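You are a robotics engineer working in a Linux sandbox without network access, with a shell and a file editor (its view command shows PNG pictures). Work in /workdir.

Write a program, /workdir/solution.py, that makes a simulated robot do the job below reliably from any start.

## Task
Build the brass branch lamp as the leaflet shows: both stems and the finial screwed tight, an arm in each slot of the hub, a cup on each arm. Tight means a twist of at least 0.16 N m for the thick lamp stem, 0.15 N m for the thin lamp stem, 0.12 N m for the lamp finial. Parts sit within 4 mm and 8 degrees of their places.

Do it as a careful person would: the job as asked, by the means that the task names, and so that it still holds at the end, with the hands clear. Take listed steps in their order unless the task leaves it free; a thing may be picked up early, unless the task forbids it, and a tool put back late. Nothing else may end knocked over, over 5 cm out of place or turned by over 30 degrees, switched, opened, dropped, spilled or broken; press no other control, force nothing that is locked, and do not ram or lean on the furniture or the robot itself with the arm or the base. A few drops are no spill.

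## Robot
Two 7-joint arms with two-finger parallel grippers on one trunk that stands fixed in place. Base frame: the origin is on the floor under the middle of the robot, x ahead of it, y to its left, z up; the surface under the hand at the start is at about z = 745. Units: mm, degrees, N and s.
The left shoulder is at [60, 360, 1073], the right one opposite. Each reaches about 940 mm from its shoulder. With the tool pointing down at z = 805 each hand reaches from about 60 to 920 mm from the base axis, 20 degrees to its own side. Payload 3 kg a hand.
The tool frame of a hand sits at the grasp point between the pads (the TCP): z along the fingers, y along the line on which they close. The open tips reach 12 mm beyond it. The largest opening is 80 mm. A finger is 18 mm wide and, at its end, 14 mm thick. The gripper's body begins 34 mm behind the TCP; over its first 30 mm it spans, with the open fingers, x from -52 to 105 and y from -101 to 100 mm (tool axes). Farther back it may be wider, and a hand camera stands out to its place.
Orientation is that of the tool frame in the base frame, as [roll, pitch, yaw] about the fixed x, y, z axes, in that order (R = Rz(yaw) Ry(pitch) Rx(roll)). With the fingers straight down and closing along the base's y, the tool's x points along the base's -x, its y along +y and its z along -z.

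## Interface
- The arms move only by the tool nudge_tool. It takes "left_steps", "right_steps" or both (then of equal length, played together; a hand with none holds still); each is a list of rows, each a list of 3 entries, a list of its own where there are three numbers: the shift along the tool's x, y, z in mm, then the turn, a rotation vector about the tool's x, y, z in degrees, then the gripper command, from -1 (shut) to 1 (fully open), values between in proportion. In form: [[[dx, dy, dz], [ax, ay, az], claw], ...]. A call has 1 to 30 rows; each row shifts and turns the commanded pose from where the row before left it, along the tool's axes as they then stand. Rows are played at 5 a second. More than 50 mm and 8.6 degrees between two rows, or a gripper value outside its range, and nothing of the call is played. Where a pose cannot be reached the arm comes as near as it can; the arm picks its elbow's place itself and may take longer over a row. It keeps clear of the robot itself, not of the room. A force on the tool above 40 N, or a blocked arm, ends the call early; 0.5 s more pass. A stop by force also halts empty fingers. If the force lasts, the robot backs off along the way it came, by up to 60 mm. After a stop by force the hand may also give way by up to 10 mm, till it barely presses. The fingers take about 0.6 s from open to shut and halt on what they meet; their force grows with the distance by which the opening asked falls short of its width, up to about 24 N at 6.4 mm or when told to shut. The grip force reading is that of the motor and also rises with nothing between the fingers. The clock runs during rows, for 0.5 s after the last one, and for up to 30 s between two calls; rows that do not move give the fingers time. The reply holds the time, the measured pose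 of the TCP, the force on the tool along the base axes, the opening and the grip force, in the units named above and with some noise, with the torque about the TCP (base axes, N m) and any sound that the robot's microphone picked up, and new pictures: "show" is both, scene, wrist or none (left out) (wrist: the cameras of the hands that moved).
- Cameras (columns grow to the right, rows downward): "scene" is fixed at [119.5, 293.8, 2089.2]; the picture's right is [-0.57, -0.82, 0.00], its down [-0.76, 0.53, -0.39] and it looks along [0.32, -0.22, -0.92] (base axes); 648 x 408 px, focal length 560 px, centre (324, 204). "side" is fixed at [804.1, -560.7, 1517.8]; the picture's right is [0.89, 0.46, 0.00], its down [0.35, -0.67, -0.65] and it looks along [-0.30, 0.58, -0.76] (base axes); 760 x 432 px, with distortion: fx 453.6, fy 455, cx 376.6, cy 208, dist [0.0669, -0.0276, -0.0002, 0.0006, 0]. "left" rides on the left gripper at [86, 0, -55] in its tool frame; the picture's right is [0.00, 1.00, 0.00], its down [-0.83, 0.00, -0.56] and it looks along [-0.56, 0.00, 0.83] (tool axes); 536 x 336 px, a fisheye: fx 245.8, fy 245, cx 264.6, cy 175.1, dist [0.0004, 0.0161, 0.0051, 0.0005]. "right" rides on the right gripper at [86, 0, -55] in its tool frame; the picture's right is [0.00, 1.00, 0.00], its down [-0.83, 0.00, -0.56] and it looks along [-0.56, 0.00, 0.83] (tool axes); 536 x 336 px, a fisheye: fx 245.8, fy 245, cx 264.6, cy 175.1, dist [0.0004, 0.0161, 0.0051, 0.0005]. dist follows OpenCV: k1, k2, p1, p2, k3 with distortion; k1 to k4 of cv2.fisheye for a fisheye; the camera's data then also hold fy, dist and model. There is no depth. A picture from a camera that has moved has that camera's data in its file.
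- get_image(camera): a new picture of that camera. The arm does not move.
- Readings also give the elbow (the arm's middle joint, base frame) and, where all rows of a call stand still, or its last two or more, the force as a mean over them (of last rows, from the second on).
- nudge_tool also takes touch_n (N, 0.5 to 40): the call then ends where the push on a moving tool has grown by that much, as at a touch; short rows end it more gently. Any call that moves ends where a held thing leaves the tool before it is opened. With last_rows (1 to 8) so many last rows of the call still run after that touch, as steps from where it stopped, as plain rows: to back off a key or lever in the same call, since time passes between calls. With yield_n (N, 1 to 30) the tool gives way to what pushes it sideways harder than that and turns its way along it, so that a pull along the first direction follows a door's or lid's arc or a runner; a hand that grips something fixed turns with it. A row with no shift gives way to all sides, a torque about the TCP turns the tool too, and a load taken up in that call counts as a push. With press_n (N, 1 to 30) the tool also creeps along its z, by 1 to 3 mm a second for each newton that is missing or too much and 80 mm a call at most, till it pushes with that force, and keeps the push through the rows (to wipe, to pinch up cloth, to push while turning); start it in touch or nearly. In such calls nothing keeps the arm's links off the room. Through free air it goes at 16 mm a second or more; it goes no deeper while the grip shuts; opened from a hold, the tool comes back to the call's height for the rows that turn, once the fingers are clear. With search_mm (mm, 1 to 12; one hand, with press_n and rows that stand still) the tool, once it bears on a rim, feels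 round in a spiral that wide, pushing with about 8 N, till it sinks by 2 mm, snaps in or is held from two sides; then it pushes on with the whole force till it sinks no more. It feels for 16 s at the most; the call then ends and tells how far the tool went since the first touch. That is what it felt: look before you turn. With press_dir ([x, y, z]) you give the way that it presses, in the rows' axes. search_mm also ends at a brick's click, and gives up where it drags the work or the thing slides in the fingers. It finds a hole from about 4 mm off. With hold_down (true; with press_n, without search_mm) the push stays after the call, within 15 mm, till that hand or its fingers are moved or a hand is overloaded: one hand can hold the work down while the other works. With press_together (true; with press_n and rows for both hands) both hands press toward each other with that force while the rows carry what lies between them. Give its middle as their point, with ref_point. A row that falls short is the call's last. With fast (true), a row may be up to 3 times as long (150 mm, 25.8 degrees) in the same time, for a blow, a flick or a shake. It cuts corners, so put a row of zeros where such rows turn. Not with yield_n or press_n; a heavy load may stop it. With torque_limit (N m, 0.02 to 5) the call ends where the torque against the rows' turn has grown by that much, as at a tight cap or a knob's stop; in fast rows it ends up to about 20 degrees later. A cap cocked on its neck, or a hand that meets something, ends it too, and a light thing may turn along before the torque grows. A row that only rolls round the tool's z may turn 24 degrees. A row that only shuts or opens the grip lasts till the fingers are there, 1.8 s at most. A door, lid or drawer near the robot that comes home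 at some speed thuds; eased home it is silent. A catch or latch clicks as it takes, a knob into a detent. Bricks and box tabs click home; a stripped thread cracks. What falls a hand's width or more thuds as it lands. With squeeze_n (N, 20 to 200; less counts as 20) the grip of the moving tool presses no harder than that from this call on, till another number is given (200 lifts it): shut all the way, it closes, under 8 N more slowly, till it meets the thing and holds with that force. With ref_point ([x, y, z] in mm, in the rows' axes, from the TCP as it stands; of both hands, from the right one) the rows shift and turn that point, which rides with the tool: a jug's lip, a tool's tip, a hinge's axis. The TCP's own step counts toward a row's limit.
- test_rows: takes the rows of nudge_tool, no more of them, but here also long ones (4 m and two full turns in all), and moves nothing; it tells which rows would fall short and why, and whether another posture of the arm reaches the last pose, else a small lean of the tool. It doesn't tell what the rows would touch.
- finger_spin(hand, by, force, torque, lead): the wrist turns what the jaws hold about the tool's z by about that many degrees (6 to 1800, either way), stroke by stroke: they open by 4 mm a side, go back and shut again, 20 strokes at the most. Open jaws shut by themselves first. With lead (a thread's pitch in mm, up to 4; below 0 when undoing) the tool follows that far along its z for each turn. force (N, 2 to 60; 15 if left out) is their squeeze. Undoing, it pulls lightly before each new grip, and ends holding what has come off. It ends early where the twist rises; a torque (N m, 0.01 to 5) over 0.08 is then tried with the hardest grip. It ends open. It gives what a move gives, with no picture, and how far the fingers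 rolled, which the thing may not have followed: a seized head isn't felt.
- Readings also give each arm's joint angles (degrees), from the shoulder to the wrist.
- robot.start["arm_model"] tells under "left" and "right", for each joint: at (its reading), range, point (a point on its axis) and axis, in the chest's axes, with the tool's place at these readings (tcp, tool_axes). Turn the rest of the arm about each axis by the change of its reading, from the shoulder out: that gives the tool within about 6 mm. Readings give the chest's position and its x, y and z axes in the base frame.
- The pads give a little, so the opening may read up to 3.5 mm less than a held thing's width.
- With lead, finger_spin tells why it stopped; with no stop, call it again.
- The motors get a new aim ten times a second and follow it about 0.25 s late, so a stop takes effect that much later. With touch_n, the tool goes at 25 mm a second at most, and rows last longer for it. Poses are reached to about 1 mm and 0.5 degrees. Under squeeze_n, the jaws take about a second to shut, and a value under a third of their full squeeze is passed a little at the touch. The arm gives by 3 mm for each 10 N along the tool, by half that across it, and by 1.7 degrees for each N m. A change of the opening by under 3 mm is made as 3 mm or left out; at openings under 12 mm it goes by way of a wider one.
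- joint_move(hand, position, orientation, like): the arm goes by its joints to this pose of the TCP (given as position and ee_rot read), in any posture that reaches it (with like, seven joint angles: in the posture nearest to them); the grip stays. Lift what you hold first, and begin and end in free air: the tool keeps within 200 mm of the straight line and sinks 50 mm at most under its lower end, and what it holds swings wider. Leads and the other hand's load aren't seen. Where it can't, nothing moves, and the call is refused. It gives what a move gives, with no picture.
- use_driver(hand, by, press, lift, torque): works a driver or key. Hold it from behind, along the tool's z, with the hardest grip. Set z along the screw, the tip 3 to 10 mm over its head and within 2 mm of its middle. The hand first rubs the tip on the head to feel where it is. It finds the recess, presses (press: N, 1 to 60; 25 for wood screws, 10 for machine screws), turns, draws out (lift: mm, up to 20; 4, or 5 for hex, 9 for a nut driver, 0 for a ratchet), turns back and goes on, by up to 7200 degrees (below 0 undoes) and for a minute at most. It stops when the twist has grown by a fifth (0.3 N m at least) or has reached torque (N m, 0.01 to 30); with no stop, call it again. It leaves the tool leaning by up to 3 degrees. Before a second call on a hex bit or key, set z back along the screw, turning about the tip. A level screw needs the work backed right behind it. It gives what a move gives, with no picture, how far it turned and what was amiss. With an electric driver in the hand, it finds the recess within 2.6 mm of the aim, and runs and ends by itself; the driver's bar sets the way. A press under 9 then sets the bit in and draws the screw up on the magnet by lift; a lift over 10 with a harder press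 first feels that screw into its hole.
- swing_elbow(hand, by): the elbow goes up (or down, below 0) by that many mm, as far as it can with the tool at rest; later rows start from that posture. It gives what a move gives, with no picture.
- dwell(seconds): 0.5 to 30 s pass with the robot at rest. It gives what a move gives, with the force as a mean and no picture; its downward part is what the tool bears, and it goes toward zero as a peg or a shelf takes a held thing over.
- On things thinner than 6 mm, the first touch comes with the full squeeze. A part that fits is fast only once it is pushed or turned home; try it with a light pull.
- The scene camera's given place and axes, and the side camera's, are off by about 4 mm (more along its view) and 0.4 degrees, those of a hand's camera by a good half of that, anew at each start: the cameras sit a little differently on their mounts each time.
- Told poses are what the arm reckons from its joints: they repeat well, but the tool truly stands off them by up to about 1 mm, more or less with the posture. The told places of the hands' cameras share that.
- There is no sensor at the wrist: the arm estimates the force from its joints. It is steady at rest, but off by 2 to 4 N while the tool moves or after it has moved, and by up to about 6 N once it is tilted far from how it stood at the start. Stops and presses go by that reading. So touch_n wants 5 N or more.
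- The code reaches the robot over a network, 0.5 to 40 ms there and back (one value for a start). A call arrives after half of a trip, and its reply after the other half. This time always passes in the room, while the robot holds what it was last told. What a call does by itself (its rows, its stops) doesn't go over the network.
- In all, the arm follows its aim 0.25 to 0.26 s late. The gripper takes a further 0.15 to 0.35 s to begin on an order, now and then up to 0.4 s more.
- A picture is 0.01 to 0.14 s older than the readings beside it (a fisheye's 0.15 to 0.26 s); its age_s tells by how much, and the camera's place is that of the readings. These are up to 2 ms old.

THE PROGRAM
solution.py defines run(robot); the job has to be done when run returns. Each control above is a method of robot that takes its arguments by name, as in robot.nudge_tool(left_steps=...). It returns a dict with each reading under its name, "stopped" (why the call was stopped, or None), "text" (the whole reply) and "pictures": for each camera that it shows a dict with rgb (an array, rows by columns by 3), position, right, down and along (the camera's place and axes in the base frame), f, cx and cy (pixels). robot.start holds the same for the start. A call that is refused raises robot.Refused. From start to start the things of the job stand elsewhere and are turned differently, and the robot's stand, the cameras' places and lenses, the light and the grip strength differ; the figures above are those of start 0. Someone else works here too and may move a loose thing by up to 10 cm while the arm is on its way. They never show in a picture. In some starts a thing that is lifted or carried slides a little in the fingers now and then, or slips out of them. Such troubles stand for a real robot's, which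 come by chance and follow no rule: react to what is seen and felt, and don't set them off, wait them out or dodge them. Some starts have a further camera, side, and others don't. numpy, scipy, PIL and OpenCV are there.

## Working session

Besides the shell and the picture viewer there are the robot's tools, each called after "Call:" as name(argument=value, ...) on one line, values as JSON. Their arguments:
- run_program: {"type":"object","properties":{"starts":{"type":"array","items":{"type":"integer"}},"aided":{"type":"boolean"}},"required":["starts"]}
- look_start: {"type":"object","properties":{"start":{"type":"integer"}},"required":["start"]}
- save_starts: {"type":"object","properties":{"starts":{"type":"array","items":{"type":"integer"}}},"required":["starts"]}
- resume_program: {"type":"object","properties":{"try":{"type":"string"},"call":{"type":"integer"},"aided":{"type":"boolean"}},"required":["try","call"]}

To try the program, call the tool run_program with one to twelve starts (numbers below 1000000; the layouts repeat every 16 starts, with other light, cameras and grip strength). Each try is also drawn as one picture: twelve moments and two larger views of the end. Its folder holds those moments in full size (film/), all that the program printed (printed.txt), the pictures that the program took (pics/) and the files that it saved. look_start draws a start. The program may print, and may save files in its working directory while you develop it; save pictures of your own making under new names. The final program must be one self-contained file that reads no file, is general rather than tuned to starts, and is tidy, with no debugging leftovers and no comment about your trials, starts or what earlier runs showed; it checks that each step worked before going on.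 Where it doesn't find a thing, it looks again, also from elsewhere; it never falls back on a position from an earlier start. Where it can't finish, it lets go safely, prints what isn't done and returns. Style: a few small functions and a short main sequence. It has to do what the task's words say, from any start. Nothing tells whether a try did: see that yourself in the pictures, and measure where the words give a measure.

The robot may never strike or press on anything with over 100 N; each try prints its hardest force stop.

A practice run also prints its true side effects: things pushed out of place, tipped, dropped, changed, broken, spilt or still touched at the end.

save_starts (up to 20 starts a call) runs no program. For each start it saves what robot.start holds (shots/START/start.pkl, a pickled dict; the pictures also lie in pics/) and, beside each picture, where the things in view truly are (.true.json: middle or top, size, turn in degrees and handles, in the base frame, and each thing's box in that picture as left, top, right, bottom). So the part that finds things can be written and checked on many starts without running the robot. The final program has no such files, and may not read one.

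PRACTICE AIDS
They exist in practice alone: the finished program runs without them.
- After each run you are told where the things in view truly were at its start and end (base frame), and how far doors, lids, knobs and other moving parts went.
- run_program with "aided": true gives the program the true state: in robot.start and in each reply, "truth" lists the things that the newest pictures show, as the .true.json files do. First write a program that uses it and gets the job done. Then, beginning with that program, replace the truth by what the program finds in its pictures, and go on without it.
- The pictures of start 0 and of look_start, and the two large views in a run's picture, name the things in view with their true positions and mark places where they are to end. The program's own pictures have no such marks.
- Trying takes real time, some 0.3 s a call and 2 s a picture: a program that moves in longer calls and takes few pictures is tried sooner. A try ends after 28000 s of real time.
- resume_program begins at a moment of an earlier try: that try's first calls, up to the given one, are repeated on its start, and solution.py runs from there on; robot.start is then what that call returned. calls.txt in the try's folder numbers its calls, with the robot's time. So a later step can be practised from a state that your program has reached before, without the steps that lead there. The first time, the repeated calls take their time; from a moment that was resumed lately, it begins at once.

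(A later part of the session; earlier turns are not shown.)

```bash
cd /workdir && cat src/h_bench.py
```

```text
# ---------------------------------------------------------------- the bench

BACK = shift(z=np.array([0, -25, -60]))   # the way of the tool out of a grasp
BLOCKS = as_balls(np.vstack(apply(RACK, skin([box((-11, 11), (-16, 16), (0, 20))], 4))))
LEAFLET = as_balls(np.array([(170 + 0.736 * z, y, z - 8) for z in range(0, 270, 11) for y in range(-330, 331, 20)]))


def design():
    """The places of all parts in the finished lamp, each on its carrier, in the leaflet's order."""
    column = [Part(FOOT, np.eye(4))]
    for shape in COLUMN:
        column.append(Part(shape, shift(z=shape.seat), column[-1]))
    arms = [Part(ARM, slot, column[2]) for slot in IN_SLOTS]
    return column + arms + [Part(CUP, PIN @ shift(z=CUP.seat), arm) for arm in arms]


class Bench:
    """What the robot knows: where the board is, which parts lie loose and which make up the lamp so far."""

    def __init__(self, robot):
        self.hands = left, right = Hand(robot, "left"), Hand(robot, "right")
        left.other, right.other = right, left
        self.board = find_board([View(robot.start["pictures"][hand.name], hand) for hand in self.hands])
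        self.loose, self.lamp, self.places = [], [], design()
        self.missed = []   # the tool's poses at picks that failed, and how much each failure counts

    def vacant(self):
        return [place for place in self.places if place not in self.lamp]

    def missing(self, shape):
        return KIT[shape] - sum(part.shape is shape for part in self.parts())

    def lying(self, shape):
        return [part for part in self.loose if part.shape is shape]

    def parts(self):
        return self.loose + self.lamp + [hand.part for hand in self.hands if hand.part]

    def obstacles(self, without=None):
        fixed = np.vstack([BLOCKS, LEAFLET]) + [*self.board, BOARD, 0]
        return np.vstack([fixed] + [as_balls(part.cloud) for part in self.parts() if part is not without])

    def height(self, points):
        """How high the lowest of each row of points is above the board or the table."""
        return (points[..., 2] - np.where(self.over_board(points), BOARD, TABLE)).min(-1)

    def peril(self, points):
        """The danger that a load which falls at these points rolls off the table, whose front edge is the board's."""
        off, height = points[..., :2] - self.board, np.maximum(points[..., 2] - BOARD, 0)
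        inside = np.array([163 + off[..., 0], 490 - np.abs(off[..., 1])])
        return (np.exp(-np.maximum(inside, 0) / (20 + height / 2)) + np.clip(1 - inside / 15, 0, 2)).sum(0)

    def over_board(self, points):
        return (np.abs(points[..., :2] - self.board) < (163, 403)).all(-1)

    def tip_height(self, tools, widths):
        """The height of the fingers, shut to these widths or opened."""
        return self.height(np.hstack([apply(tools @ shift(y=side * (widths / 2 + play)), FINGER_CORNERS * [1, side, 1])
                                      for side in (-1, 1) for play in (0, PLAY)]))

    def room(self, hand, tools, joints, widths, balls, play=PLAY, load=np.zeros((0, 3))):
        """How near a hand, its arm and its load come to the balls or to the board, at each pose."""
        if not len(tools):
            return np.zeros(0)
        near = (np.abs(balls[:, :3] - tools[:, :3, 3].mean(0)) < np.ptp(tools[:, :3, 3], axis=0) + 270).all(1)
        sparse = (balls[:, 3] > 0) | (np.arange(len(balls)) % 5 == 0)
        arm = np.hstack([hand.chain.links(joints), as_balls(apply(tools, load), 2)])
        return np.min([hand_room(tools, widths, balls[near], play), ball_room(arm, balls[sparse]),
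                       self.height(apply(tools, BODY_CORNERS)), self.height(arm[..., :3] - arm[..., 3:] * Z)], 0)

    def rate(self, hand, ways, widths, without=None, other=None, margin=0):
        """The cost of each way, a row of the tool's poses, and the joint angles at its poses.

        The other arm counts as parked unless its balls are given.
        """
        balls = np.vstack([self.obstacles(without), hand.other.balls(hand.other.parked) if other is None else other])
        angles, awkward = hand.chain.reach(ways[:, 0])
        joints, room, widths = [], np.full(len(ways), 99.0), np.broadcast_to(widths, len(ways))
        for tools in np.swapaxes(ways, 0, 1):
            joints.append(hand.chain.solve(tools, angles, 5))
            awkward = np.where(np.abs(joints[-1][0] - angles).max(1) < 45, np.maximum(awkward, joints[-1][1]), np.inf)
            angles, live = joints[-1][0], np.isfinite(awkward) & (room > 1)
            room[live] = np.minimum(room[live], self.room(hand, tools[live], angles[live], widths[live], balls) - margin)
        return awkward + np.where(room > 1, 10 / np.maximum(room, 1), np.inf), np.stack([q for q, _ in joints], 1)


# ---------------------------------------------------------------- getting about

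def cheapest_route(stations, perils, risk):
    """The stations between the first and the second on the cheapest route, or None; risks are weighed only when needed."""
    lengths = 30 + (np.abs(stations[:, None] - stations) * [2, 2, 1, 2, 1, 1, 1]).max(2)
    costs, weighed = lengths * (1 + 3 * (perils[:, None] + perils)), set()
    while len(weighed) < 700:
        totals, onward = dijkstra(costs.T, indices=1, return_predecessors=True)
        if np.isinf(totals[0]):
            break
        route = [0]
        while route[-1] != 1:
            route.append(onward[route[-1]])
        legs = set(zip(route, route[1:])) - weighed
        if not legs:
            log("  travel vias", len(route) - 2, "of", len(stations), "checked", len(weighed), "cost %.0f" % totals[0])  #DEV
            return stations[route[1:-1]]
        for leg in legs:
            costs[leg] += risk(*stations[list(leg)])
        weighed |= legs


def stations_near(hand, place, seed):
    """Joint angles, near the seed, for poses of the tool that lie a little way off this one."""
    steps = box((0, -70, 80), (0, 130 * np.sign(hand.chain.points[0, 1])), (0, 50, 110, 190))[1:]
    angles, awkward = hand.chain.solve(np.array([*shift(*steps.T) @ place, place @ BACK[2], place @ shift(z=-150)]), seed)
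    return angles[np.isfinite(awkward) & (np.abs(angles - seed).max(1) < 80)]


def travel(bench, hand, goal, joints):
    """Takes a hand through free air to a pose, by a quick route that keeps clear of everything and its load over the board."""
    balls = np.vstack([bench.obstacles(hand.part)[::3], hand.other.balls()])
    load = apply(hand.part.offset, hand.part.shape.cloud[::8]) if hand.part else np.zeros((0, 3))

    def judge(angles):
        tools = hand.chain.forward(angles)[0]
        tips, spots = bench.tip_height(tools, np.full(len(tools), hand.width)), tools[:, :3, 3]
        perils = bench.peril(apply(tools, load.mean(0))) if hand.part else np.zeros(len(tools))
        return np.minimum(bench.room(hand, tools, angles, hand.width, balls, 0, load), tips), spots, perils

    def risk(first, last):
        rooms, spots, perils = judge(np.linspace(first, last, 4 + int(np.abs(first - last).max() / 5)))
        lack = (np.minimum(22, (end_rooms + 0.3 * cdist(spots, places)).min(1)) - 4 - rooms).max()
        bulge = norm(spots - np.linspace(spots[0], spots[-1], len(spots))).max()
        sag = min(spots[0, 2], spots[-1, 2]) - spots[:, 2].min()
        stray = 50 * (perils - np.linspace(perils[0], perils[-1], len(perils))).sum()
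        return np.inf if lack > 9 or bulge > 150 or sag > 35 else (80 if hand.part else 40) * max(lack, 0) + max(stray, 0)

    ends = np.array([hand.joints, joints])
    end_rooms, places, end_perils = judge(ends)
    vias = np.vstack([stations_near(hand, hand.pose, hand.joints), stations_near(hand, goal, joints),
                      hand.trail, ends.mean(0), (*hand.parked[:6], ends[:, 6].mean())])
    for count in (0, 100, 250):   # where the plain stations are not enough, others are scattered between the ends
        blends = np.random.default_rng(count).dirichlet([0.4, 0.4, 0.2], (count, 7)) @ np.vstack([ends, hand.parked])
        strays = np.random.default_rng(count).normal(np.diagonal(blends, 0, 1, 2), (12, 12, 0, 12, 12, 12, 12))
        stations = np.vstack([vias, np.clip(strays, hand.chain.low, hand.chain.high)])
        rooms, spots, perils = judge(stations)
        good = (rooms > 15) & (np.abs(spots - (560, 0, 1025)) < (260, 560, 235)).all(1)
        route = cheapest_route(np.vstack([ends, stations[good]]), np.r_[end_perils, perils[good]], risk)
        if route is not None:
            hand.trail = np.vstack([hand.joints, route])
            for via in route:
                hand.swing(hand.chain.forward(via[None])[0][0], via)
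            return hand.swing(goal, joints)
    raise Trouble(f"the {hand.name} hand finds no clear route")


def park(bench, hand):
    if np.abs(hand.joints - hand.parked).max() > 12:
        travel(bench, hand, hand.chain.forward(hand.parked[None])[0][0], hand.parked)


def sights(target, headings, slopes, distances, glances=(0,)):
    """The tool's poses in which its camera sees a target, along a heading and down a slope, so far off its own axis."""
    heading, slope, distance, glance = np.transpose(list(product(headings, slopes, distances, glances)))
    eyes = shift(*target) @ turn(Z, heading) @ turn(Y, 90 + slope) @ shift(z=-distance)
    return eyes @ turn(Z, 90) @ turn(X, glance) @ inverse(MOUNT)


def peek(bench, hand, tools, costs, other=None):
    """Takes a picture from the best of these poses; returns a list that is empty if there is room at none."""
    rating, joints = bench.rate(hand, tools[:, None], hand.width, hand.part, other)
    best = np.argmin(rating + costs + hand.effort(joints[:, 0]) / 2)
    if np.isinf(rating[best]):
        return []
    log("  peek", hand.name, "rating %.1f cost %.1f" % (rating[best], costs[best]), "eye", (tools[best] @ MOUNT)[:3, 3], "tilt %.0f" % np.degrees(np.arccos(-tools[best, 2, 2])))  #DEV
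    if other is None:
        park(bench, hand.other)
    travel(bench, hand, tools[best], joints[best, 0])
    return [hand.look()]


def peek_from(bench, hand, eye, heading, slope):
    """Takes a picture from a point, or from farther back if there is no room."""
    distances = np.arange(0, 200, 30)
    return peek(bench, hand, sights(eye, [heading], [slope], distances), distances / 60)


# ---------------------------------------------------------------- looking round

def survey(bench, aside=0):
    """Looks over the whole board and finds the loose parts; the first time it also calibrates the cameras."""
    views, turned = [], []
    for hand, side in zip(bench.hands, (1, -1)):
        for x, y, slope in ((-110, 110, 75), (-40, 110, 58), (-40, 310, 58), (-110, 310, 75)):
            views += peek_from(bench, hand, (*bench.board + (x, side * y + aside), 985), 0, slope)
        for heading in (90, -90) * (not bench.lamp):
            turned += peek_from(bench, hand, (*bench.board + (-60, 250 * side + 20 - 86 * np.sign(heading)), 945), heading, 56)
    if not bench.lamp:
        calibrate(views + turned, landmarks(Brass(views, bench.board)))
        log("calibration", [(hand.camera_error[:3, 3], rotation_vector(hand.camera_error)) for hand in bench.hands])  #DEV
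        bench.board = find_board(views)
    brass = Brass(views, bench.board)
    for place in search(brass, views, FOOT, 1, [BOARD]):
        if not bench.lamp and norm(place[:2, 3] - FOOT_SPOT - bench.board) < 8:
            bench.board = place[:2, 3] - FOOT_SPOT
        bench.lamp = bench.lamp or bench.places[:1]
        bench.lamp[0].put(shift(*place[:2, 3], BOARD))
    bench.loose = []
    for shape in list(KIT)[1:]:
        usual = ([BOARD, BOARD - 4, BOARD + 20], shift(*bench.board, BOARD) @ IN_RACK) if shape is ARM else ([BOARD],)
        for options in (usual, ([TABLE],)):
            if bench.missing(shape):
                bench.loose += [Part(shape, place) for place in search(brass, views, shape, bench.missing(shape), *options)]
    log_bench(bench)  #DEV
```

```bash
cd /workdir && cat src/i_plan.py src/j_carry.py
```

```text
# ---------------------------------------------------------------- choosing grasps

HANDOVER, RELAY = 8, 12   # the costs of passing a part to the other hand, and of doing so by way of the board
HOVER = 5                 # how far above its carrier a part is aimed


def seating_ways(bench, hand, shape, goal, grasps, widths):
    """For each grasp the least cost of seating the part with it, the part's pose then, the tool's way and the joint angles on it.

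    The way leads from beside the goal to above it, down and back out.
    """
    goals = goal @ shape.turns
    tools = goals @ grasps[:, None]
    over = shift(z=shape.entry + HOVER) @ tools
    ways = np.stack([np.stack([over @ shift(0, side, -45), over, tools, tools @ BACK[2]], 2) for side in (-60, 60)], 2)
    ways = ways.reshape(-1, 4, 4, 4)
    cost, joints = bench.rate(hand, ways, np.repeat(widths, 2 * len(goals)), hand.part)
    cost += (shape is not ARM) * (np.abs(ways[:, 1, 0, 1]) + hand.effort(joints[:, 0]) / 9)   # fingers left and right, in sight
    cost += 3 * bench.peril(ways[:, 0, :3, 3])
    crossing = (bench.lamp[0].pose - goal)[1, 3] * np.sign(hand.chain.points[0, 1])
    cost += np.clip(crossing - 12, 0, 45)   # an arm that reaches past the lamp leaves the other no room to watch
    best = cost.reshape(len(grasps), -1).argmin(1)
    rows = best + 2 * len(goals) * np.arange(len(grasps))
    return cost[rows], goals[best // 2], ways[rows], joints[rows]


def meeting_places(bench, shape):
    """The poses of a part in which the hands may pass it, over the board: upright, or on its side if it may lie upside down."""
    spots = box(bench.board[0] - np.array([110, 55, 0]), (-260, -170, -70, 70, 190), (840, 890, 970, 1070))
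    tilts = turn(X, np.array([0, 90, -90] if shape in (HUB, DISH, CUP) else [0]))
    return (pose(position=spots)[:, None, None] @ tilts[:, None] @ yaws(30)).reshape(-1, 4, 4)


def crowding(shape, grasp, width, margin=2):
    """While one hand has this grasp, the cost of each turn of each grasp for the other hand."""
    balls = np.vstack([hand_balls(grasp, width, width + 2 * PLAY), hand_balls(grasp @ BACK[1], width + 2 * PLAY)[::3]])
    balls = balls[norm(balls[:, :3]) < 190]
    tools, widths = (shape.turns[:, None] @ shape.grasps).reshape(-1, 4, 4), np.tile(shape.widths, len(shape.turns))
    room = hand_room(tools, widths, balls)
    free = room > margin
    room[free] = np.minimum(room[free], hand_room(tools[free] @ BACK[1], widths[free], balls))
    return np.where(room > margin, 15 / np.maximum(room, 2), np.inf).reshape(len(shape.turns), -1)


@cache
def passes(bench, shape):
    """For each giving hand, the cost of a handover from each grasp to each grasp."""
    tools = meeting_places(bench, shape)[::5, None, None] @ shape.turns[:, None] @ shape.grasps
    awkward = {hand: hand.chain.reach(tools.reshape(-1, 4, 4))[1].reshape(tools.shape[:3]) for hand in bench.hands}
    tight = np.array([crowding(shape, *grasp) for grasp in zip(shape.grasps, shape.widths)])
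    return {hand: HANDOVER + (awkward[hand][:, 0, :, None, None] + awkward[hand.other][:, None] + tight).min((0, 2))
            for hand in bench.hands}


def relay_cost(shape, direct):
    """For each grasp, the cost of setting the part down and picking it up anew: small if it then stands upright."""
    return RELAY + min(cost.min() for cost in direct.values()) + np.where(shape.seating & (shape is not ARM), 0, 35)


def prospects(bench, shape, goal):
    """For each hand and grasp, the cost of seating the part at once, and the least cost by any means."""
    direct = {hand: np.full(len(shape.grasps), np.inf) for hand in bench.hands}
    for hand, cost in direct.items():
        cost[shape.seating] = seating_ways(bench, hand, shape, goal, shape.grasps[shape.seating], shape.widths[shape.seating])[0]
    relayed = relay_cost(shape, direct)
    least = first = {hand: np.minimum(direct[hand], relayed) for hand in direct}
    for _ in range(3):
        least = {hand: np.minimum(first[hand], (passes(bench, shape)[hand] + least[hand.other]).min(1)) for hand in direct}
    return direct, least


PLAIN = shift(y=np.array([0, -4, 4]))   # small changes to a grasp, and larger ones for a part that is hemmed in
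STRAINED = turn(Y, np.array([0, -20, 20, -38, 38]))[:, None] @ turn(box((0, -11, 11), [0], (0, -14, 14)))
LIFT = shift(z=35)


def approaches(bench, part, changes):
    """The tool's poses on a loose part, levelled, changed and raised to clear the board, with their costs, grasps and turns."""
    shape, changes = part.shape, changes.reshape(-1, 4, 4)
    options = np.array(list(product(range(len(shape.turns)), range(len(shape.grasps)), (0, 1, 2), range(len(changes)))))
    ideal = part.pose @ shape.turns[options[:, 0]] @ shape.grasps[options[:, 1]]
    levelling = np.degrees(np.arctan2(ideal[:, 2, 1], -ideal[:, 2, 2])) * options[:, 2] / 2
    tools = ideal @ turn(X, levelling) @ changes[options[:, 3]]
    distinct = (np.abs(levelling) > 2) | (options[:, 2] == 0)
    keep = (np.maximum(ideal, tools)[:, 2, 2] < -0.4) & (np.abs(levelling) < 25) & distinct
    (turns, holds, _, change), ideal, tools, levelling = options[keep].T, ideal[keep], tools[keep], levelling[keep]
    widths, (aside, strain) = shape.widths[holds], gap(changes[change], np.eye(4))
    sunk = np.maximum(0.5 - bench.tip_height(tools, widths), 0)
    tools = shift(z=sunk) @ tools
    loss = np.max([apply((tools - ideal) @ shift(y=side * widths / 2), 12 * Z)[:, 2] for side in (-1, 1)], 0)
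    cost = (loss / 4) ** 2 + np.abs(levelling) / 30 + 3 * (1 + tools[:, 2, 2]) + aside / 2 + strain / 8
    cost += 6 * np.maximum(loss, 0) * ~bench.over_board(ideal[:, :3, 3])   # a shallow grip there may flip it off the table
    keep = (loss < 7.5) & (widths + 2 * aside < 75)
    return tools[keep], cost[keep], holds[keep], turns[keep]


Pick = namedtuple("Pick", "cost hand part tool hold turn joints")


def picks_of(bench, hands, part, changes, least, earlier):
    """The ways to pick up a part, given the later costs of each grasp; those near an earlier choice are cheaper."""
    tools, cost, holds, turns = approaches(bench, part, changes)
    if earlier:
        cost += gap(tools, earlier.tool)[1] / 15 + gap(tools, earlier.tool)[0] / 10
    misses = sum(weight * (gap(tools, tool)[0] < 12) * (np.abs(tools[:, :3, 1] @ tool[:3, 1]) > 0.95)
                 for tool, weight in bench.missed)
    cost += np.where(misses < 2, 30 * misses, np.inf)
    cost += min(norm((part.pose - bench.lamp[0].pose)[:2, 3]), 200) / 15   # parts near the lamp go before it spreads
    ways = np.stack([tools, LIFT @ tools, tools @ BACK[1], tools @ BACK[2]], 1)
    for hand in hands:
        rating, joints = bench.rate(hand, ways, part.shape.widths[holds], part)
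        rating += cost + (least[hand][holds] if least else 0)
        for i in np.flatnonzero(np.isfinite(rating)):
            yield Pick(rating[i], hand, part, tools[i], holds[i], part.shape.turns[turns[i]], joints[i, -1])


def best_pick(bench, hands, parts, changes, least=None, earlier=None):
    """The cheapest way to pick up one of the parts, or None."""
    picks = [pick for part in parts for pick in picks_of(bench, hands, part, changes, least, earlier)]
    log("  strained", len(picks)) if changes is STRAINED else None  #DEV
    return min(picks, key=lambda pick: pick.cost, default=None)


def any_pick(bench, hands, parts, least=None, earlier=None):
    return best_pick(bench, hands, parts, PLAIN, least, earlier) or best_pick(bench, hands, parts, STRAINED, least, earlier)


def in_the_way(bench, parts, changes, least):
    """The loose parts that hinder what would otherwise be the best pick of one of these."""
    cleared = copy(bench)
    cleared.loose = []
    choice = best_pick(cleared, bench.hands, parts, changes, least)
    return [other for other in bench.loose if choice and other is not choice.part
            and hand_room(choice.tool @ BACK, choice.part.shape.widths[choice.hold], as_balls(other.cloud)).min() < 3]


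def next_pick(bench, shape, least):
    """The best pick of a part of this shape or, if all are hemmed in, of a part that is in the way, or None."""
    parts = bench.lying(shape)
    for changes in (PLAIN, STRAINED):
        choice = (best_pick(bench, bench.hands, parts, changes, least)
                  or best_pick(bench, bench.hands, in_the_way(bench, parts, changes, least), changes))
        if choice:
            return choice


# ---------------------------------------------------------------- taking and passing parts

def close_on(hand, part, hold):
    """Shuts the fingers on a part; tells whether they hold it as meant."""
    hand.grip(0)
    if hand.width > part.shape.widths[hold] + 2:   # a part that lies askew needs time to turn
        hand.play(still=5)
    log("  width", hand.width, "nominal", part.shape.widths[hold])  #DEV
    return abs(hand.width - part.shape.widths[hold]) < 2.5 + 0.05 * hand.width


def take(hand, part, hold, ideal):
    """Records a part in the hand, squared by the pads; ideal is where the tool would be for an exact grasp."""
    off = inverse(ideal) @ hand.pose
    roll, pitch, _ = rotation_vector(off)
    roll *= part.shape is ARM and part.shape.widths[hold] > 5   # held by its thin edges, it stays aslant
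    grasp = part.shape.grasps[hold] @ shift(z=6) @ turn(X, roll) @ shift(off[0, 3], 0, off[2, 3] - 6) @ turn(Y, pitch)
    part.put(hand.pose @ inverse(grasp), hand)
    hand.part, hand.hold = part, hold


def check_hold(hand, views):
    """Measures how the part sits in the fingers; tells whether it was made out."""
    part = hand.part
    if hand.empty:
        raise Trouble(f"the {part.shape.name} has slipped out")
    alone = all(view.hand is hand for view in views)   # its own camera judges distance badly, and tells only of a clear slide
    tilt = 0.4 if part.shape.widths[hand.hold] < 5 else 1.8   # the pads keep a flat part square
    result = locate(part.shape, part.pose, views, [1 if alone else 2, 0.6, 2.5, tilt, 4, tilt], hand.pose)
    if result.support < 0.6:
        slid = locate(part.shape, part.pose, views, [4, 0.6, 5, 3, 14, 3], hand.pose, 70)
        result = slid if slid.support > 0.6 and slid.merit > result.merit + 15 else result
    change = inverse(hand.pose) @ result.pose @ inverse(part.pose) @ hand.pose  #DEV
    log("  hold", part.shape.name, "support %.2f" % result.support, result.merit, "change", change[:3, 3], rotation_vector(change))  #DEV
    if result.support > 0.45 and not (alone and np.less(gap(result.pose @ hand.grasp, hand.pose), (5, 12)).all()):
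        part.put(result.pose, hand)
    tru(part)  #DEV
    return result.support > 0.45


def release(hand):
    """Opens the fingers where they are; returns the part that they held."""
    part, hand.part = hand.part, None
    if part:
        part.put(part.pose)
    if hand.opening < 1:
        hand.grip(hand.width + 2 * PLAY)
    return part


def let_go(hand):
    release(hand)
    hand.move(hand.aim @ BACK[2])


def sight(bench, part, views):
    """Corrects where a loose part is; one on the lamp does not stand out from above, and goes by the lamp."""
    if part.carrier:
        find_lamp(bench, views)
        return True
    result = locate(part.shape, part.pose, views, FLAT)
    log("  see support %.2f" % result.support, "moved", gap(result.pose, part.pose))  #DEV
    part.put(result.pose)
    tru(part)  #DEV
    return result.support > 0.35


def pick(bench, choice, least=None):
    """Looks at the chosen part from close by, adjusts the grasp to it and lifts it; returns the hand."""
    hand, part, shape = choice.hand, choice.part, choice.part.shape
    log("pick", shape.name, hand.name, "hold", choice.hold, "cost %.1f" % choice.cost, brief(part.pose))  #DEV
    park(bench, hand.other)
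    for _ in range(3):
        travel(bench, hand, choice.tool @ BACK[2], choice.joints)
        choice = sight(bench, part, [hand.look()]) and any_pick(bench, [hand], [part], least, choice)
        if not choice:
            raise Trouble(f"the {shape.name} is not where it was")
        if np.less(gap(hand.pose, choice.tool @ BACK[2]), (20, 20)).all():
            break
    width = shape.widths[choice.hold]
    hand.opening = min(width + 2 * PLAY, 80)
    hand.move(choice.tool @ BACK[1], 12)
    low = bench.tip_height(choice.tool[None], np.array([width]))[0] < 1.5
    short = hand.feel(choice.tool @ shift(z=1.5 * low), 3)
    log("  short %.1f" % short, "low", low)  #DEV
    if short > 4.5 or not close_on(hand, part, choice.hold):
        bench.missed.append((choice.tool, 1))
        let_go(hand)
        raise Trouble(f"the {shape.name} was not gripped")
    bench.loose.remove(part)
    take(hand, part, choice.hold, part.pose @ choice.turn @ shape.grasps[choice.hold])
    if not hand.go(LIFT @ hand.aim, 12) or hand.empty:
        bench.missed.append((choice.tool, 0.3))   # the grip may have been too shallow
        raise hand.mishap()
    check_hold(hand, [hand.look()])
    return hand


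def meeting(bench, giver, least):
    """The best way for the other hand to take a part over: its grasp, and both hands' poses and joint angles."""
    taker, shape = giver.other, giver.part.shape
    places = meeting_places(bench, shape)
    places = places[ball_room(as_balls(apply(places, shape.middle)[:, None], 75), bench.obstacles(giver.part)) > 0]
    after = crowding(shape, giver.grasp, giver.width) + least[taker]
    first, giving = bench.rate(giver, (places @ giver.grasp)[:, None] @ BACK[[2, 0]], giver.width, giver.part, margin=20)
    first += giver.effort(giving[:, 1]) + 12 * bench.peril(apply(places, shape.middle))
    places, first, giving = (column[np.argsort(first)[:300]] for column in (places, first, giving[:, 1]))
    options = []
    for index in np.argsort(after, None)[:6]:
        turned, hold = np.unravel_index(index, after.shape)
        grasp = shape.turns[turned] @ shape.grasps[hold]
        ways = (places @ grasp)[:, None] @ BACK[[0, 2]]
        second, taking = bench.rate(taker, ways, shape.widths[hold], giver.part, margin=20)
        cost = first + second + after[turned, hold] + taker.effort(taking[:, 1])
        options += [(cost[i], hold, grasp, places[i], giving[i], taking[i]) for i in np.flatnonzero(np.isfinite(cost))]
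    for cost, hold, grasp, place, giving, taking in sorted(options, key=lambda option: option[0]):
        arms = ball_room(taker.chain.links(taking), giver.balls(giving)).min()
        if min(arms, ball_room(giver.chain.links(giving[None]), taker.balls(taking[0]))[0]) > 35:
            log("handover", giver.name, "to hold", hold, "cost %.1f" % cost, brief(place))  #DEV
            return hold, grasp, place, giving, taking[1]


def hand_over(bench, giver, hold, grasp, place, giving, taking):
    """Passes a part to the other hand, unless it is seen to have slid to where that grasp has no room."""
    taker, part = giver.other, giver.part
    park(bench, taker)
    travel(bench, giver, place @ giver.grasp, giving)
    travel(bench, taker, part.pose @ grasp @ BACK[2], taking)
    if not check_hold(giver, [giver.look(), taker.look()]):
        raise Trouble(f"the {part.shape.name} is not seen in the fingers")
    turned = gap(part.shape.turns @ part.shape.grasps[hold], grasp)[1].argmin()
    if np.isinf(crowding(part.shape, giver.grasp, giver.width, 0)[turned, hold]) or gap(part.pose, place)[1] > 20:
        return
    taker.opening = min(part.shape.widths[hold] + 2 * PLAY, 80)
    taker.move(part.pose @ grasp @ shift(z=-45), 8)
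    if taker.feel(part.pose @ grasp) > 4.5 or not close_on(taker, part, hold):
        let_go(taker)
        raise Trouble(f"the {part.shape.name} was not handed over")
    ideal = part.pose @ grasp
    release(giver)
    take(taker, part, hold, ideal)
    giver.move(giver.aim @ BACK[2])
    check_hold(taker, [giver.look(), taker.look()])


def resting_poses(hand):
    """How the held part may be set down on the origin, and at what cost; as a last resort it is left to topple."""
    shape = hand.part.shape
    rests = [min(rest @ shape.turns, key=lambda turned: (turned @ hand.grasp)[2, 2]) for rest in shape.rests]
    for rest, cost in [(rest, 0) for rest in rests] + [(DOWN @ hand.part.offset, 60)]:
        rest = shift(*-apply(rest, shape.middle)[:2], -apply(rest, shape.cloud)[:, 2].min()) @ rest
        fall = max(0, -2 - apply(rest @ hand.grasp, finger_points(hand.width, FINGER_CORNERS))[:, 2].min())
        if (rest @ hand.grasp)[2, 2] < -0.6:
            yield shift(z=fall) @ rest, cost + 3 * fall + 3 * (rest @ hand.grasp)[2, 2]


def put_down(bench, hand, taker=None):
    """Sets the held part down in a free spot of the board; with a taker, in one where that hand can pick it up."""
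    part, shape = hand.part, hand.part.shape
    spots = np.array([(x, y) for x in range(-110, 111, 22) for y in range(-350, 351, 25)]) + bench.board
    free = np.minimum(cKDTree(bench.obstacles(part)[:, :2]).query(spots)[0], norm(spots - bench.lamp[0].pose[:2, 3]) - 125)
    free = np.minimum(free - norm(shape.cloud - shape.middle).max(), 25)
    spots = spots[np.argsort(norm(spots - (400, 0 if taker else hand.pose[1, 3])) - 20 * free)[:16]]
    rests, costs = map(np.array, zip(*resting_poses(hand)))
    places = (shift(*spots.T, BOARD)[:, None, None] @ yaws(45)[:, None] @ rests).reshape(-1, 4, 4)
    tools = places @ hand.grasp
    cost, joints = bench.rate(hand, np.stack([tools @ BACK[2], tools, shift(z=40) @ tools], 1), hand.width, part)
    if taker:
        cost += np.minimum(bench.rate(taker, (places @ shape.grasps[0])[:, None] @ BACK, shape.widths[0], part)[0], 50)
    best = np.argmin(cost + np.resize(costs, len(cost)))
    if np.isinf(cost[best]):
        raise Trouble(f"there is no place for the {shape.name}")
    log("put down", brief(places[best]), cost[best], costs[best % len(costs)])  #DEV
    park(bench, hand.other)
    travel(bench, hand, shift(z=40) @ tools[best], joints[best, 2])
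    hand.feel(shift(z=-2) @ tools[best], 3)
    part.put(places[best])
    bench.loose.append(part)
    let_go(hand)


def move_aside(bench, part):
    """Moves a loose part to a free spot; tells whether a hand could get at it."""
    choice = any_pick(bench, bench.hands, [part])
    if choice:
        put_down(bench, pick(bench, choice))
    return bool(choice)


def uncover(bench, shape):
    """Moves a part out from under the branches, taking off the cups and arms above it; tells whether that can be done."""
    bare = copy(bench)
    bare.lamp = bench.lamp[:1 + len(COLUMN)]
    wanted = any_pick(bare, bench.hands, bench.lying(shape))
    while wanted and bench.lamp != bare.lamp:
        carriers = [part.carrier for part in bench.lamp]
        place = min((part for part in bench.lamp if part.shape in (ARM, CUP) and part not in carriers),
                    key=lambda part: norm((part.pose - wanted.tool)[:2, 3]))
        bench.lamp.remove(place)
        bench.loose.append(copy(place))
        if not move_aside(bench, bench.loose[-1]):
            break
        if move_aside(bench, wanted.part):
            return True
    return False


def fetch(bench, shape, goal):
    """Gets a part into a hand, and into a grasp, that can seat it at the goal."""
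    direct, least = prospects(bench, shape, goal)
    log("fetch", shape.name, brief(goal), "direct", [cost[shape.seating] for cost in direct.values()])  #DEV
    if np.isinf(list(direct.values())).all():
        raise Trouble(f"no hand gets to the place of the {shape.name}")
    for _ in range(10):
        hand = next((hand for hand in bench.hands if hand.part), None)
        if not hand:
            choice = next_pick(bench, shape, least)
            if not choice:
                freed = uncover(bench, shape)
                raise Trouble(f"one {shape.name} lay under the branches" if freed else f"no {shape.name} can be taken")
            hand = pick(bench, choice, least if choice.part.shape is shape else None)
        if hand.part.shape is not shape:
            put_down(bench, hand)
            continue
        now = np.inf
        if shape.seating[hand.hold] and hand.grasp[2, 2] < (-0.98 if shape.thread else 0):
            now = seating_ways(bench, hand, shape, goal, hand.grasp[None], hand.width)[0][0]
        least[hand][hand.hold] += HANDOVER   # so that the part is not passed to and fro
        passed = (passes(bench, shape)[hand][hand.hold] + least[hand.other]).min()
        relayed = relay_cost(shape, direct)[hand.hold]
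        if now <= min(passed, relayed) + 2 and np.isfinite(now):
            return hand
        way = passed < relayed and meeting(bench, hand, least)
        if way:
            hand_over(bench, hand, *way)
        else:
            put_down(bench, hand, min(direct, key=lambda other: direct[other].min()))
    raise Trouble(f"no hand can seat the {shape.name}")
```

```bash
cd /workdir && cat src/k_fit.py src/l_main.py
```

```text
# ---------------------------------------------------------------- looking at the lamp

def fit_lamp(bench, views, doubt, pivot):
    """The fit of the lamp as a whole."""
    foot = bench.lamp[0]
    outline = Outline([apply(inverse(foot.pose) @ part.pose, piece) for part in bench.lamp for piece in part.shape.pieces])
    result = locate(outline, foot.pose, views, doubt, pivot)
    log("  lamp", views[0].hand.name, "support %.2f" % result.support, result.merit, "moved", (result.pose - foot.pose)[:3, 3], "to", result.pose[:2, 3])  #DEV
    return result


def find_lamp(bench, views):
    """Corrects where the lamp stands."""
    result = views and fit_lamp(bench, views, [4, 4, 0.01, 0.01, 0.01, 0.01], bench.lamp[0].pose)
    if not result or result.support < 0.4:
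        raise Trouble("the lamp is not seen where it was")
    bench.lamp[0].put(result.pose)


def aligned(bench, view):
    """A view, corrected by the lamp in it: the arms reckon their places a little differently, and the lamp may give."""
    result = fit_lamp(bench, [view], [2, 2, 1, 0.15, 0.15, 0.15], view.frame)
    if result.support > 0.4:
        view.told = bench.lamp[0].pose @ inverse(result.pose) @ view.told
    return view


def find_slots(bench, views):
    """Corrects how the hub is turned, by its slots and by the arms in them, which have some play."""
    arms, marks = [place for place in bench.places if place.shape is ARM], copy(SLOTS)
    marks.outlines = [Outline([apply(arm.offset, piece) for piece in ARM.pieces]) if arm in bench.lamp else Outline([slot], True)
                      for arm, slot in zip(arms, SLOTS.pieces)]
    hub = arms[0].carrier
    fits = [fit(marks, hub.pose @ turn(Z, yaw), views, [0.3, 0.3, 0.05, 0.01, 0.01, 6], hub.pose) for yaw in range(-32, 33, 8)]
    best = max(fits, key=lambda result: result.merit)
    log("  slots", [(round(f.support, 2), round(rotation_vector(inverse(hub.pose) @ f.pose)[2], 1)) for f in fits])  #DEV
    if best.support < 0.25:
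        raise Trouble("the hub's slots are not seen")
    yaw = rotation_vector(inverse(hub.pose) @ best.pose)[2]
    if abs(yaw) > 2 * any(arm in bench.lamp for arm in arms):
        hub.put(hub.pose @ turn(Z, yaw), hub.carrier)
    tru(hub)  #DEV


def height_over(part, goal):
    return apply(part.pose - goal, part.shape.tip)[2]


def on_lamp(shape, goal, views, height=0):
    """The fit of a part at its place on the lamp, or so high above that place."""
    doubt = [0.4, 0.4, 3, 0.7, 1.5, 1.5] if shape is ARM else [0.4, 0.4, 3, 1.5, 1.5, 8]
    guesses = shift(z=np.unique([0, np.clip(round(height), 0, shape.entry)])) @ goal
    result = max((locate(shape, guess, views, doubt, guess @ shift(*shape.tip)) for guess in guesses), key=lambda one: one.merit)
    off = inverse(goal) @ result.pose  #DEV
    log("  seated?", shape.name, "support %.2f" % result.support, result.merit, off[:3, 3], rotation_vector(off))  #DEV
    tru(Part(shape, result.pose))  #DEV
    return result


def sits(result, goal):
    off = inverse(goal) @ result.pose
    return result.support > 0.45 and -4.5 < off[2, 3] < 3 and off[2, 2] > 0.993


def sight_costs(target, tools, obstacles, spare):
    """What distance and hindrances cost the camera at these poses; what is within spare of the target does not hinder."""
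    rays = (tools @ MOUNT)[:, :3, 3] - target
    beams = as_balls(target + (rays / norm(rays)[:, None])[:, None] * np.arange(spare, 150, 9)[:, None])
    return norm(rays) / 60 + np.clip(12 - ball_room(beams, np.vstack(obstacles)), 0, None) / 2


def look_at_lamp(bench):
    """Looks at the lamp from both sides."""
    views = []
    for hand, heading in zip(bench.hands, (-60, 60)):
        eye = apply(bench.lamp[0].pose @ turn(Z, heading), (-165, 0, 255))
        views += peek_from(bench, hand, eye, heading, 42)
    find_lamp(bench, views)
    return views


def look_closely(bench, place):
    """Looks at a place on the lamp with each hand, from close by."""
    target = apply(place.pose, place.shape.middle)
    tools = sights(target, range(0, 360, 20), (25, 40, 55), (150, 190, 240))
    others = [as_balls(part.cloud[::2]) for part in bench.lamp if part not in (place, place.carrier)]
    costs = sight_costs(target, tools, others, 30)
    costs += 4 * (place.shape is ARM) * ((tools @ MOUNT)[:, :3, 2] @ place.pose[:3, 0]) ** 2
    return [aligned(bench, view) for hand in bench.hands for view in peek(bench, hand, tools, costs)]


def watch(bench, hand, way, joints):
    """Brings the other hand to where its camera sees from the side what this one seats; returns that view in a list."""
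    watcher, tip = hand.other, apply(way[1] @ hand.part.offset, hand.part.shape.tip)
    if watcher.width < 75:
        watcher.grip(80)
    tools = sights(tip, range(0, 360, 15), (10, 20, 30), (160, 190, 220, 260), (-5, 10, 24))
    tools = tools[tools[:, 2, 2] < -0.62]
    rays = (tools @ MOUNT)[:, :3, 3] - tip
    rays /= norm(rays)[:, None]
    costs = sight_costs(tip, tools, [hand_balls(way[1], hand.width), *(as_balls(part.cloud[::2]) for part in bench.lamp)], 15)
    costs += 4 * rays[:, 2] + 5 * (rays @ way[1, :3, 0]) ** 2
    body = [as_balls(apply(tool, BODY_SKIN[::5]), 20) for tool in way]
    return peek(bench, watcher, tools, costs, np.vstack([*body, *hand.chain.links(joints), hand.balls()]) + [0, 0, 0, 12])


# ---------------------------------------------------------------- seating parts

SWEEP = np.array([(x, y * way, 0) for x, way in ((0, 1), (0.6, -1), (-0.6, 1)) for y in (1, 0, -1)] + [(0, 0, 0)])


def rocked(shape, place, angle):
    """A part's pose, turned about its tip so that the outer end of an arm comes up."""
    return place @ shift(*shape.tip) @ turn(Y, -angle) @ shift(*-shape.tip)


def check_aim(hand, look):
    """Measures the hold from the side; a clear tilt counts only if the hand's own camera agrees."""
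    before = hand.part.offset
    if check_hold(hand, look()) and gap(before, hand.part.offset)[1] < 2.5:
        return True
    hand.part.offset = before
    return check_hold(hand, look(own=True))


def lower(hand, aim, radius):
    """Lowers the held part till it has entered, feeling round if it meets a rim; returns how it is pushed aside there."""
    shape = hand.part.shape
    hand.aim = between(hand.aim, hand.pose, 0.5)
    hand.go(shift(z=shape.entry + 2) @ aim @ hand.grasp)
    unloaded, target = hand.force, shift(z=max(shape.entry - 6, shape.thread - 0.5)) @ aim @ hand.grasp
    short = hand.feel(target, 2)
    if short > 1.2:
        hand.play(shift(*(radius * SWEEP @ aim[:3, :3].T + max(short - 1.5, 0) * Z).T) @ target)
        hand.feel(target, 2)
    log("  short %.1f, then at %.1f" % (short, height_over(hand.part, aim)))  #DEV
    return (hand.force - unloaded)[:2]


def insert(hand, goal, look):
    """Aims the held part and lowers it onto its carrier; tells whether it has gone in."""
    part, shape = hand.part, hand.part.shape
    aim = rocked(shape, goal @ shift(x=0.5), 2) if shape is ARM else goal   # an arm jams if its outer end hangs down
    hover = shift(3.5 * (shape is ARM), 0, shape.entry + HOVER)
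    if hand.feel(aim @ hover @ hand.grasp, 5, 7) > 3:
        return False
    for radius in (1.5, 2.2, 1.2):
        if check_aim(hand, look):
            push = lower(hand, aim, radius)
            check_aim(hand, look)
            log("  tip off", apply(inverse(goal) @ part.pose, shape.tip) - shape.tip, "entry", shape.entry)  #DEV
            if height_over(part, goal) < shape.entry - (0.4 if shape.thread else 3):
                return True
            aim = shift(*np.clip(push / 5, -1, 1)) @ aim   # a chamfer pushes toward the middle of the hole
        hand.move(aim @ hover @ hand.grasp, 15)
    return False


def press_home(hand, goal):
    """Pushes a part that has gone in the rest of the way down, and rocks it where it jams."""
    part = hand.part
    for _ in range(3 if part.shape is ARM else 1):
        if hand.feel(shift(z=-max(height_over(part, goal), 0) - 1) @ hand.aim, 2, 9) < 2:
            break
        hand.go(rocked(part.shape, part.pose, 2.5) @ hand.grasp)
    log("  pressed to %.1f" % height_over(part, goal))  #DEV


def settle(bench, hand, goal, eyes):
    """Presses the held part home and lets go, and grips it again while it is seen to stay high; tells whether it sits."""
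    part = hand.part
    for attempt in range(3):
        press_home(hand, goal)
        release(hand)
        result = on_lamp(part.shape, goal, [aligned(bench, eye.look()) for eye in eyes], height_over(part, goal))
        if sits(result, goal):
            return True
        if attempt == 2 or result.support < 0.45 or not close_on(hand, part, hand.hold):
            return False
        hand.part = part
        part.put(result.pose, hand)
        hand.go(rocked(part.shape, part.pose, 3 * (part.shape is ARM)) @ hand.grasp)


def snug(hand):
    """A last twist with the full grip, till the fingers slip; it also draws up the threads below."""
    opening = hand.opening
    hand.grip(0)
    hand.play(hand.aim @ turn(Z, np.arange(2, 15, 2)), still=2, torque_limit=0.6)
    loaded = hand.torque[2]  #DEV
    hand.grip(opening)
    log("  TWIST %.2f" % (loaded - hand.torque[2]))  #DEV


def tighten(hand, shape, twist, least=0):
    """Turns the part between the fingers; tells whether, after at least so many degrees, the twist rose above that given."""
    turned = 0
    for margin in (1.5, 1.5, 1.5, 1.25, 1.1):   # a weak grip slips before the larger margin is reached
        squeeze = 15 if turned < 2.5 * least else 30   # light while the part runs down, firm once it may be tight
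        reply = hand.read(hand.robot.finger_spin(hand=hand.name, by=1440, force=squeeze, torque=margin * twist, lead=1.25))
        hand.aim, hand.opening = hand.pose, float(hand.width)
        turned += abs(reply["fingers rolled"])
        if "rose to the torque" in reply["text"] and turned >= least:
            snug(hand)
            return True
        if "hold nothing" in reply["text"]:
            hand.grip(shape.widths[0] + 2 * PLAY)
            break
    return False


def screw(bench, hand, goal):
    """Screws the held part down its stud; tells whether it has become tight."""
    shape = release(hand).shape
    park(bench, hand.other)
    heading = np.degrees(np.arctan2(hand.pose[1, 1], hand.pose[0, 1])) - 90
    hand.move(pose(position=(*goal[:2, 3], hand.pose[2, 3])) @ turn(Z, heading) @ DOWN)
    return tighten(hand, shape, shape.twist, 600)


def present(bench, hand, place):
    """Brings the held part near its place, and the other hand to watch; returns the goal as seen, the way and the side views."""
    _, (goal,), (way,), (joints,) = seating_ways(bench, hand, place.shape, place.pose, hand.grasp[None], hand.width)
    place.put(goal, place.carrier)
    log("seat", place.shape.name, hand.name, brief(goal))  #DEV
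    park(bench, hand.other)
    travel(bench, hand, way[0], joints[0])
    views = [hand.look()]
    find_lamp(bench, views)
    check_hold(hand, views)
    side = [aligned(bench, view) for view in watch(bench, hand, way, joints)]
    if not check_hold(hand, views + side) or gap(goal @ hand.grasp, way[2])[1] > 12:
        raise Trouble(f"the {place.shape.name} has slid in the fingers")
    carrier = place.carrier.pose
    if place.shape is CUP:   # an arm has play in its slot
        carrier = fit(ARM, carrier, views + side, [0.4, 0.4, 0.4, 0.5, 0.7, 1.5], carrier @ shift(*ARM.tip)).pose
        log("  arm at", (carrier - place.carrier.pose)[:3, 3], rotation_vector(inverse(place.carrier.pose) @ carrier))  #DEV
    return carrier @ place.offset, way, side


def seat(bench, hand, place):
    """Seats the held part in its place, under the eye of the other hand, and lets go of it."""
    shape = place.shape
    goal, way, side = present(bench, hand, place)

    def look(own=shape in (CUP, HUB)):   # from the side, a finger hides most of a cup, and the hub's top mirrors the room
        return [aligned(bench, hand.other.look()) for _ in side] + ([hand.look()] if own or not side else [])

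    try:
        if not insert(hand, goal, look):
            raise Trouble(f"the {shape.name} does not go in")
    except Trouble:
        hand.feel(shift(z=(way[1] - hand.pose)[2, 3]) @ hand.aim, 5, 15)
        hand.feel(way[0], 10, 12)
        raise
    seated = screw(bench, hand, goal) if shape.thread else settle(bench, hand, goal, bench.hands if side else [hand])
    if seated:
        bench.lamp.append(place)
    let_go(hand)
    if not seated:
        raise Trouble(f"the {shape.name} does not sit right")


# ---------------------------------------------------------------- the job

def free_hands(bench):
    """Backs the hands away from whatever they are close to, and sets down what they hold."""
    for hand in bench.hands:
        hand.play(still=2)
        if hand.empty:
            release(hand)
        balls = np.vstack([bench.obstacles(hand.part), hand.other.balls()])
        if hand.pose[2, 3] < BOARD + 40 or hand_room(hand.pose[None], hand.width, balls)[0] < 12:
            hand.feel(LIFT @ hand.aim if hand.part else hand.aim @ BACK[2], 10, 12)
    for hand in bench.hands:
        if hand.part:
            put_down(bench, hand)


def find_strays(bench):
    """Looks for missing parts on the lamp itself, at the places that they were meant for."""
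    views = []
    for place in bench.vacant():
        if bench.missing(place.shape) and (place.carrier in bench.lamp or place.shape is CUP and len(bench.lamp) > len(COLUMN)):
            views = views or look_at_lamp(bench)
            result = on_lamp(place.shape, place.pose, views)
            if sits(result, place.pose) and result.support > 0.55 and place.carrier in bench.lamp:
                bench.lamp.append(place)
                continue
            result = max((locate(place.shape, shift(z=up) @ place.pose, views, ASKEW) for up in (4, place.shape.entry)),
                         key=lambda result: result.merit)
            if result.support > 0.55:
                result = locate(place.shape, result.pose, views + look_closely(bench, place), ASKEW)
            if result.support > 0.55:
                bench.loose.append(Part(place.shape, inverse(bench.lamp[0].pose) @ result.pose, bench.lamp[0]))


def look_round(bench, setbacks):
    """Finds the parts; after a setback, and while any is missing, it looks from elsewhere."""
    for aside in np.roll((0, -70, 70), setbacks // 2):
        survey(bench, aside)
        if bench.lamp:
            find_strays(bench)
        if not any(bench.missing(shape) for shape in KIT):
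            return
    if not bench.lamp:
        raise Trouble("the foot is not found")


def draw_near(bench, hand):
    """Slides the lamp by its thick stem toward the robot, if its far side would be out of reach."""
    foot = bench.lamp[0]
    moves = np.array([(-x, y, 0) for x in range(0, 46, 15) for y in (-20, 0, 20) if np.hypot(x, y) < 48])
    others = cKDTree(np.vstack([part.cloud for part in bench.loose] + [BLOCKS[:, :3] + (*bench.board, 0)])[:, :2])
    ends = foot.pose[:2, 3] + moves[:, :2]
    room = others.query(ends)[0]
    move = moves[np.argmin(np.maximum(ends[:, 0], 650) + norm(moves) / 20 - np.minimum(room, 110) / 3 + 99 * (room < 74))]
    log("draw near", move)  #DEV
    if move[0]:
        hand.feel(hand.aim @ inverse(BACK[2]), 10)
        hand.grip(0)
        hand.move(shift(*move) @ hand.aim, 5)
        foot.put(shift(*move) @ foot.pose)
        let_go(hand)


def turn_hub(bench, hub):
    """Chooses the turn of the hub at which the hands reach its slots most easily."""
    turns = hub.pose @ turn(Z, np.arange(0, 72, 6))
    tools = shift(z=30) @ turns[:, None, None] @ IN_SLOTS[:, None] @ ARM.grasps[1:3]
    awkward = np.min([hand.chain.reach(tools.reshape(-1, 4, 4))[1] for hand in bench.hands], 0)
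    cost = np.minimum(awkward.reshape(tools.shape[:3]).min(2), 20).sum(1)
    log("hub turn", cost)  #DEV
    hub.put(turns[np.argmin(cost + np.roll(cost, 1) + np.roll(cost, -1))], hub.carrier)


def mount(bench, place):
    hand = fetch(bench, place.shape, place.pose)
    seat(bench, hand, place)
    return hand


def build_column(bench):
    for place in bench.vacant():
        if place.shape is HUB:
            turn_hub(bench, place)
        if place.shape in COLUMN:
            hand = mount(bench, place)
            if place.shape is THICK:
                draw_near(bench, hand)
            checkpoint(bench)  #DEV


def build_branches(bench):
    """Mounts the arms from the farthest to the nearest, then the cups from left to right."""
    find_slots(bench, look_at_lamp(bench))
    for shape, axis in ((ARM, 0), (CUP, 1)):
        for place in sorted(bench.vacant(), key=lambda place: -place.pose[axis, 3]):
            if place.shape is shape:
                mount(bench, place)
                checkpoint(bench)  #DEV


def retighten(bench):
    """Twists the finial once more: the three threads lie in a row, so each of them bears that twist."""
    finial = bench.places[len(COLUMN)]
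    choice = best_pick(bench, bench.hands, [finial], PLAIN[:1])
    if not choice:
        raise Trouble("the finial is out of reach")
    hand, grasp = choice.hand, inverse(finial.pose) @ choice.tool
    park(bench, hand.other)
    travel(bench, hand, choice.tool @ BACK[2], choice.joints)
    find_lamp(bench, [hand.look()])
    hand.opening = FINIAL.widths[0] + 2 * PLAY
    hand.move(finial.pose @ grasp @ BACK[1], 12)
    tight = hand.feel(finial.pose @ grasp, 3) < 3 and tighten(hand, FINIAL, THICK.twist)
    let_go(hand)
    checkpoint(bench)  #DEV
    if not tight:
        raise Trouble("the threads are not felt to be tight")


def inspect(bench):
    """Looks over the arms and cups once more; one that does not sit right no longer counts as mounted."""
    views = look_at_lamp(bench)
    find_slots(bench, views)
    for part in [part for part in bench.lamp if part.shape in (ARM, CUP)]:
        if not (sits(on_lamp(part.shape, part.pose, views), part.pose)
                or sits(on_lamp(part.shape, part.pose, look_closely(bench, part)), part.pose)):
            bench.lamp = [other for other in bench.lamp if part not in (other, other.carrier)]
            raise Trouble(f"one {part.shape.name} no longer sits right")


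def build(bench):
    """Builds on from what stands; after trouble it looks round anew, as long as that leads further."""
    progress = []
    while len(progress) < 20 and progress.count(len(bench.lamp)) < 7:
        try:
            free_hands(bench)
            look_round(bench, len(progress))
            for stray in [part for part in bench.loose if part.carrier]:
                move_aside(bench, stray)
            build_column(bench)
            build_branches(bench)
            retighten(bench)
            inspect(bench)
            return True
        except Exception as trouble:
            print("Setback:", trouble)
            log("UNEXPECTED", __import__("traceback").format_exc()) if not isinstance(trouble, Trouble) else None  #DEV
            log("TROUBLE", trouble)  #DEV
            on_trouble(bench)  #DEV
            progress.append(len(bench.lamp))
    return False


def clear_away(bench):
    """Empties and parks the hands; what cannot be set down in a chosen spot is lowered where it is."""
    with suppress(Exception):
        free_hands(bench)
    for hand in bench.hands:
        try:
            if hand.part:
                hand.feel(shift(z=TABLE - hand.pose[2, 3]) @ hand.aim)
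                let_go(hand)
            park(bench, hand)
        except Exception as trouble:
            print(f"Not done: the {hand.name} hand is not parked, as", trouble)


def run(robot):
    warnings.simplefilter("ignore")
    bench = Bench(robot)
    inspected = build(bench)
    clear_away(bench)
    if inspected:
        print("The lamp is built.")
    else:
        print("Not done:", ", ".join([place.shape.name for place in bench.vacant()] + ["the last check of threads and seats"]))
```

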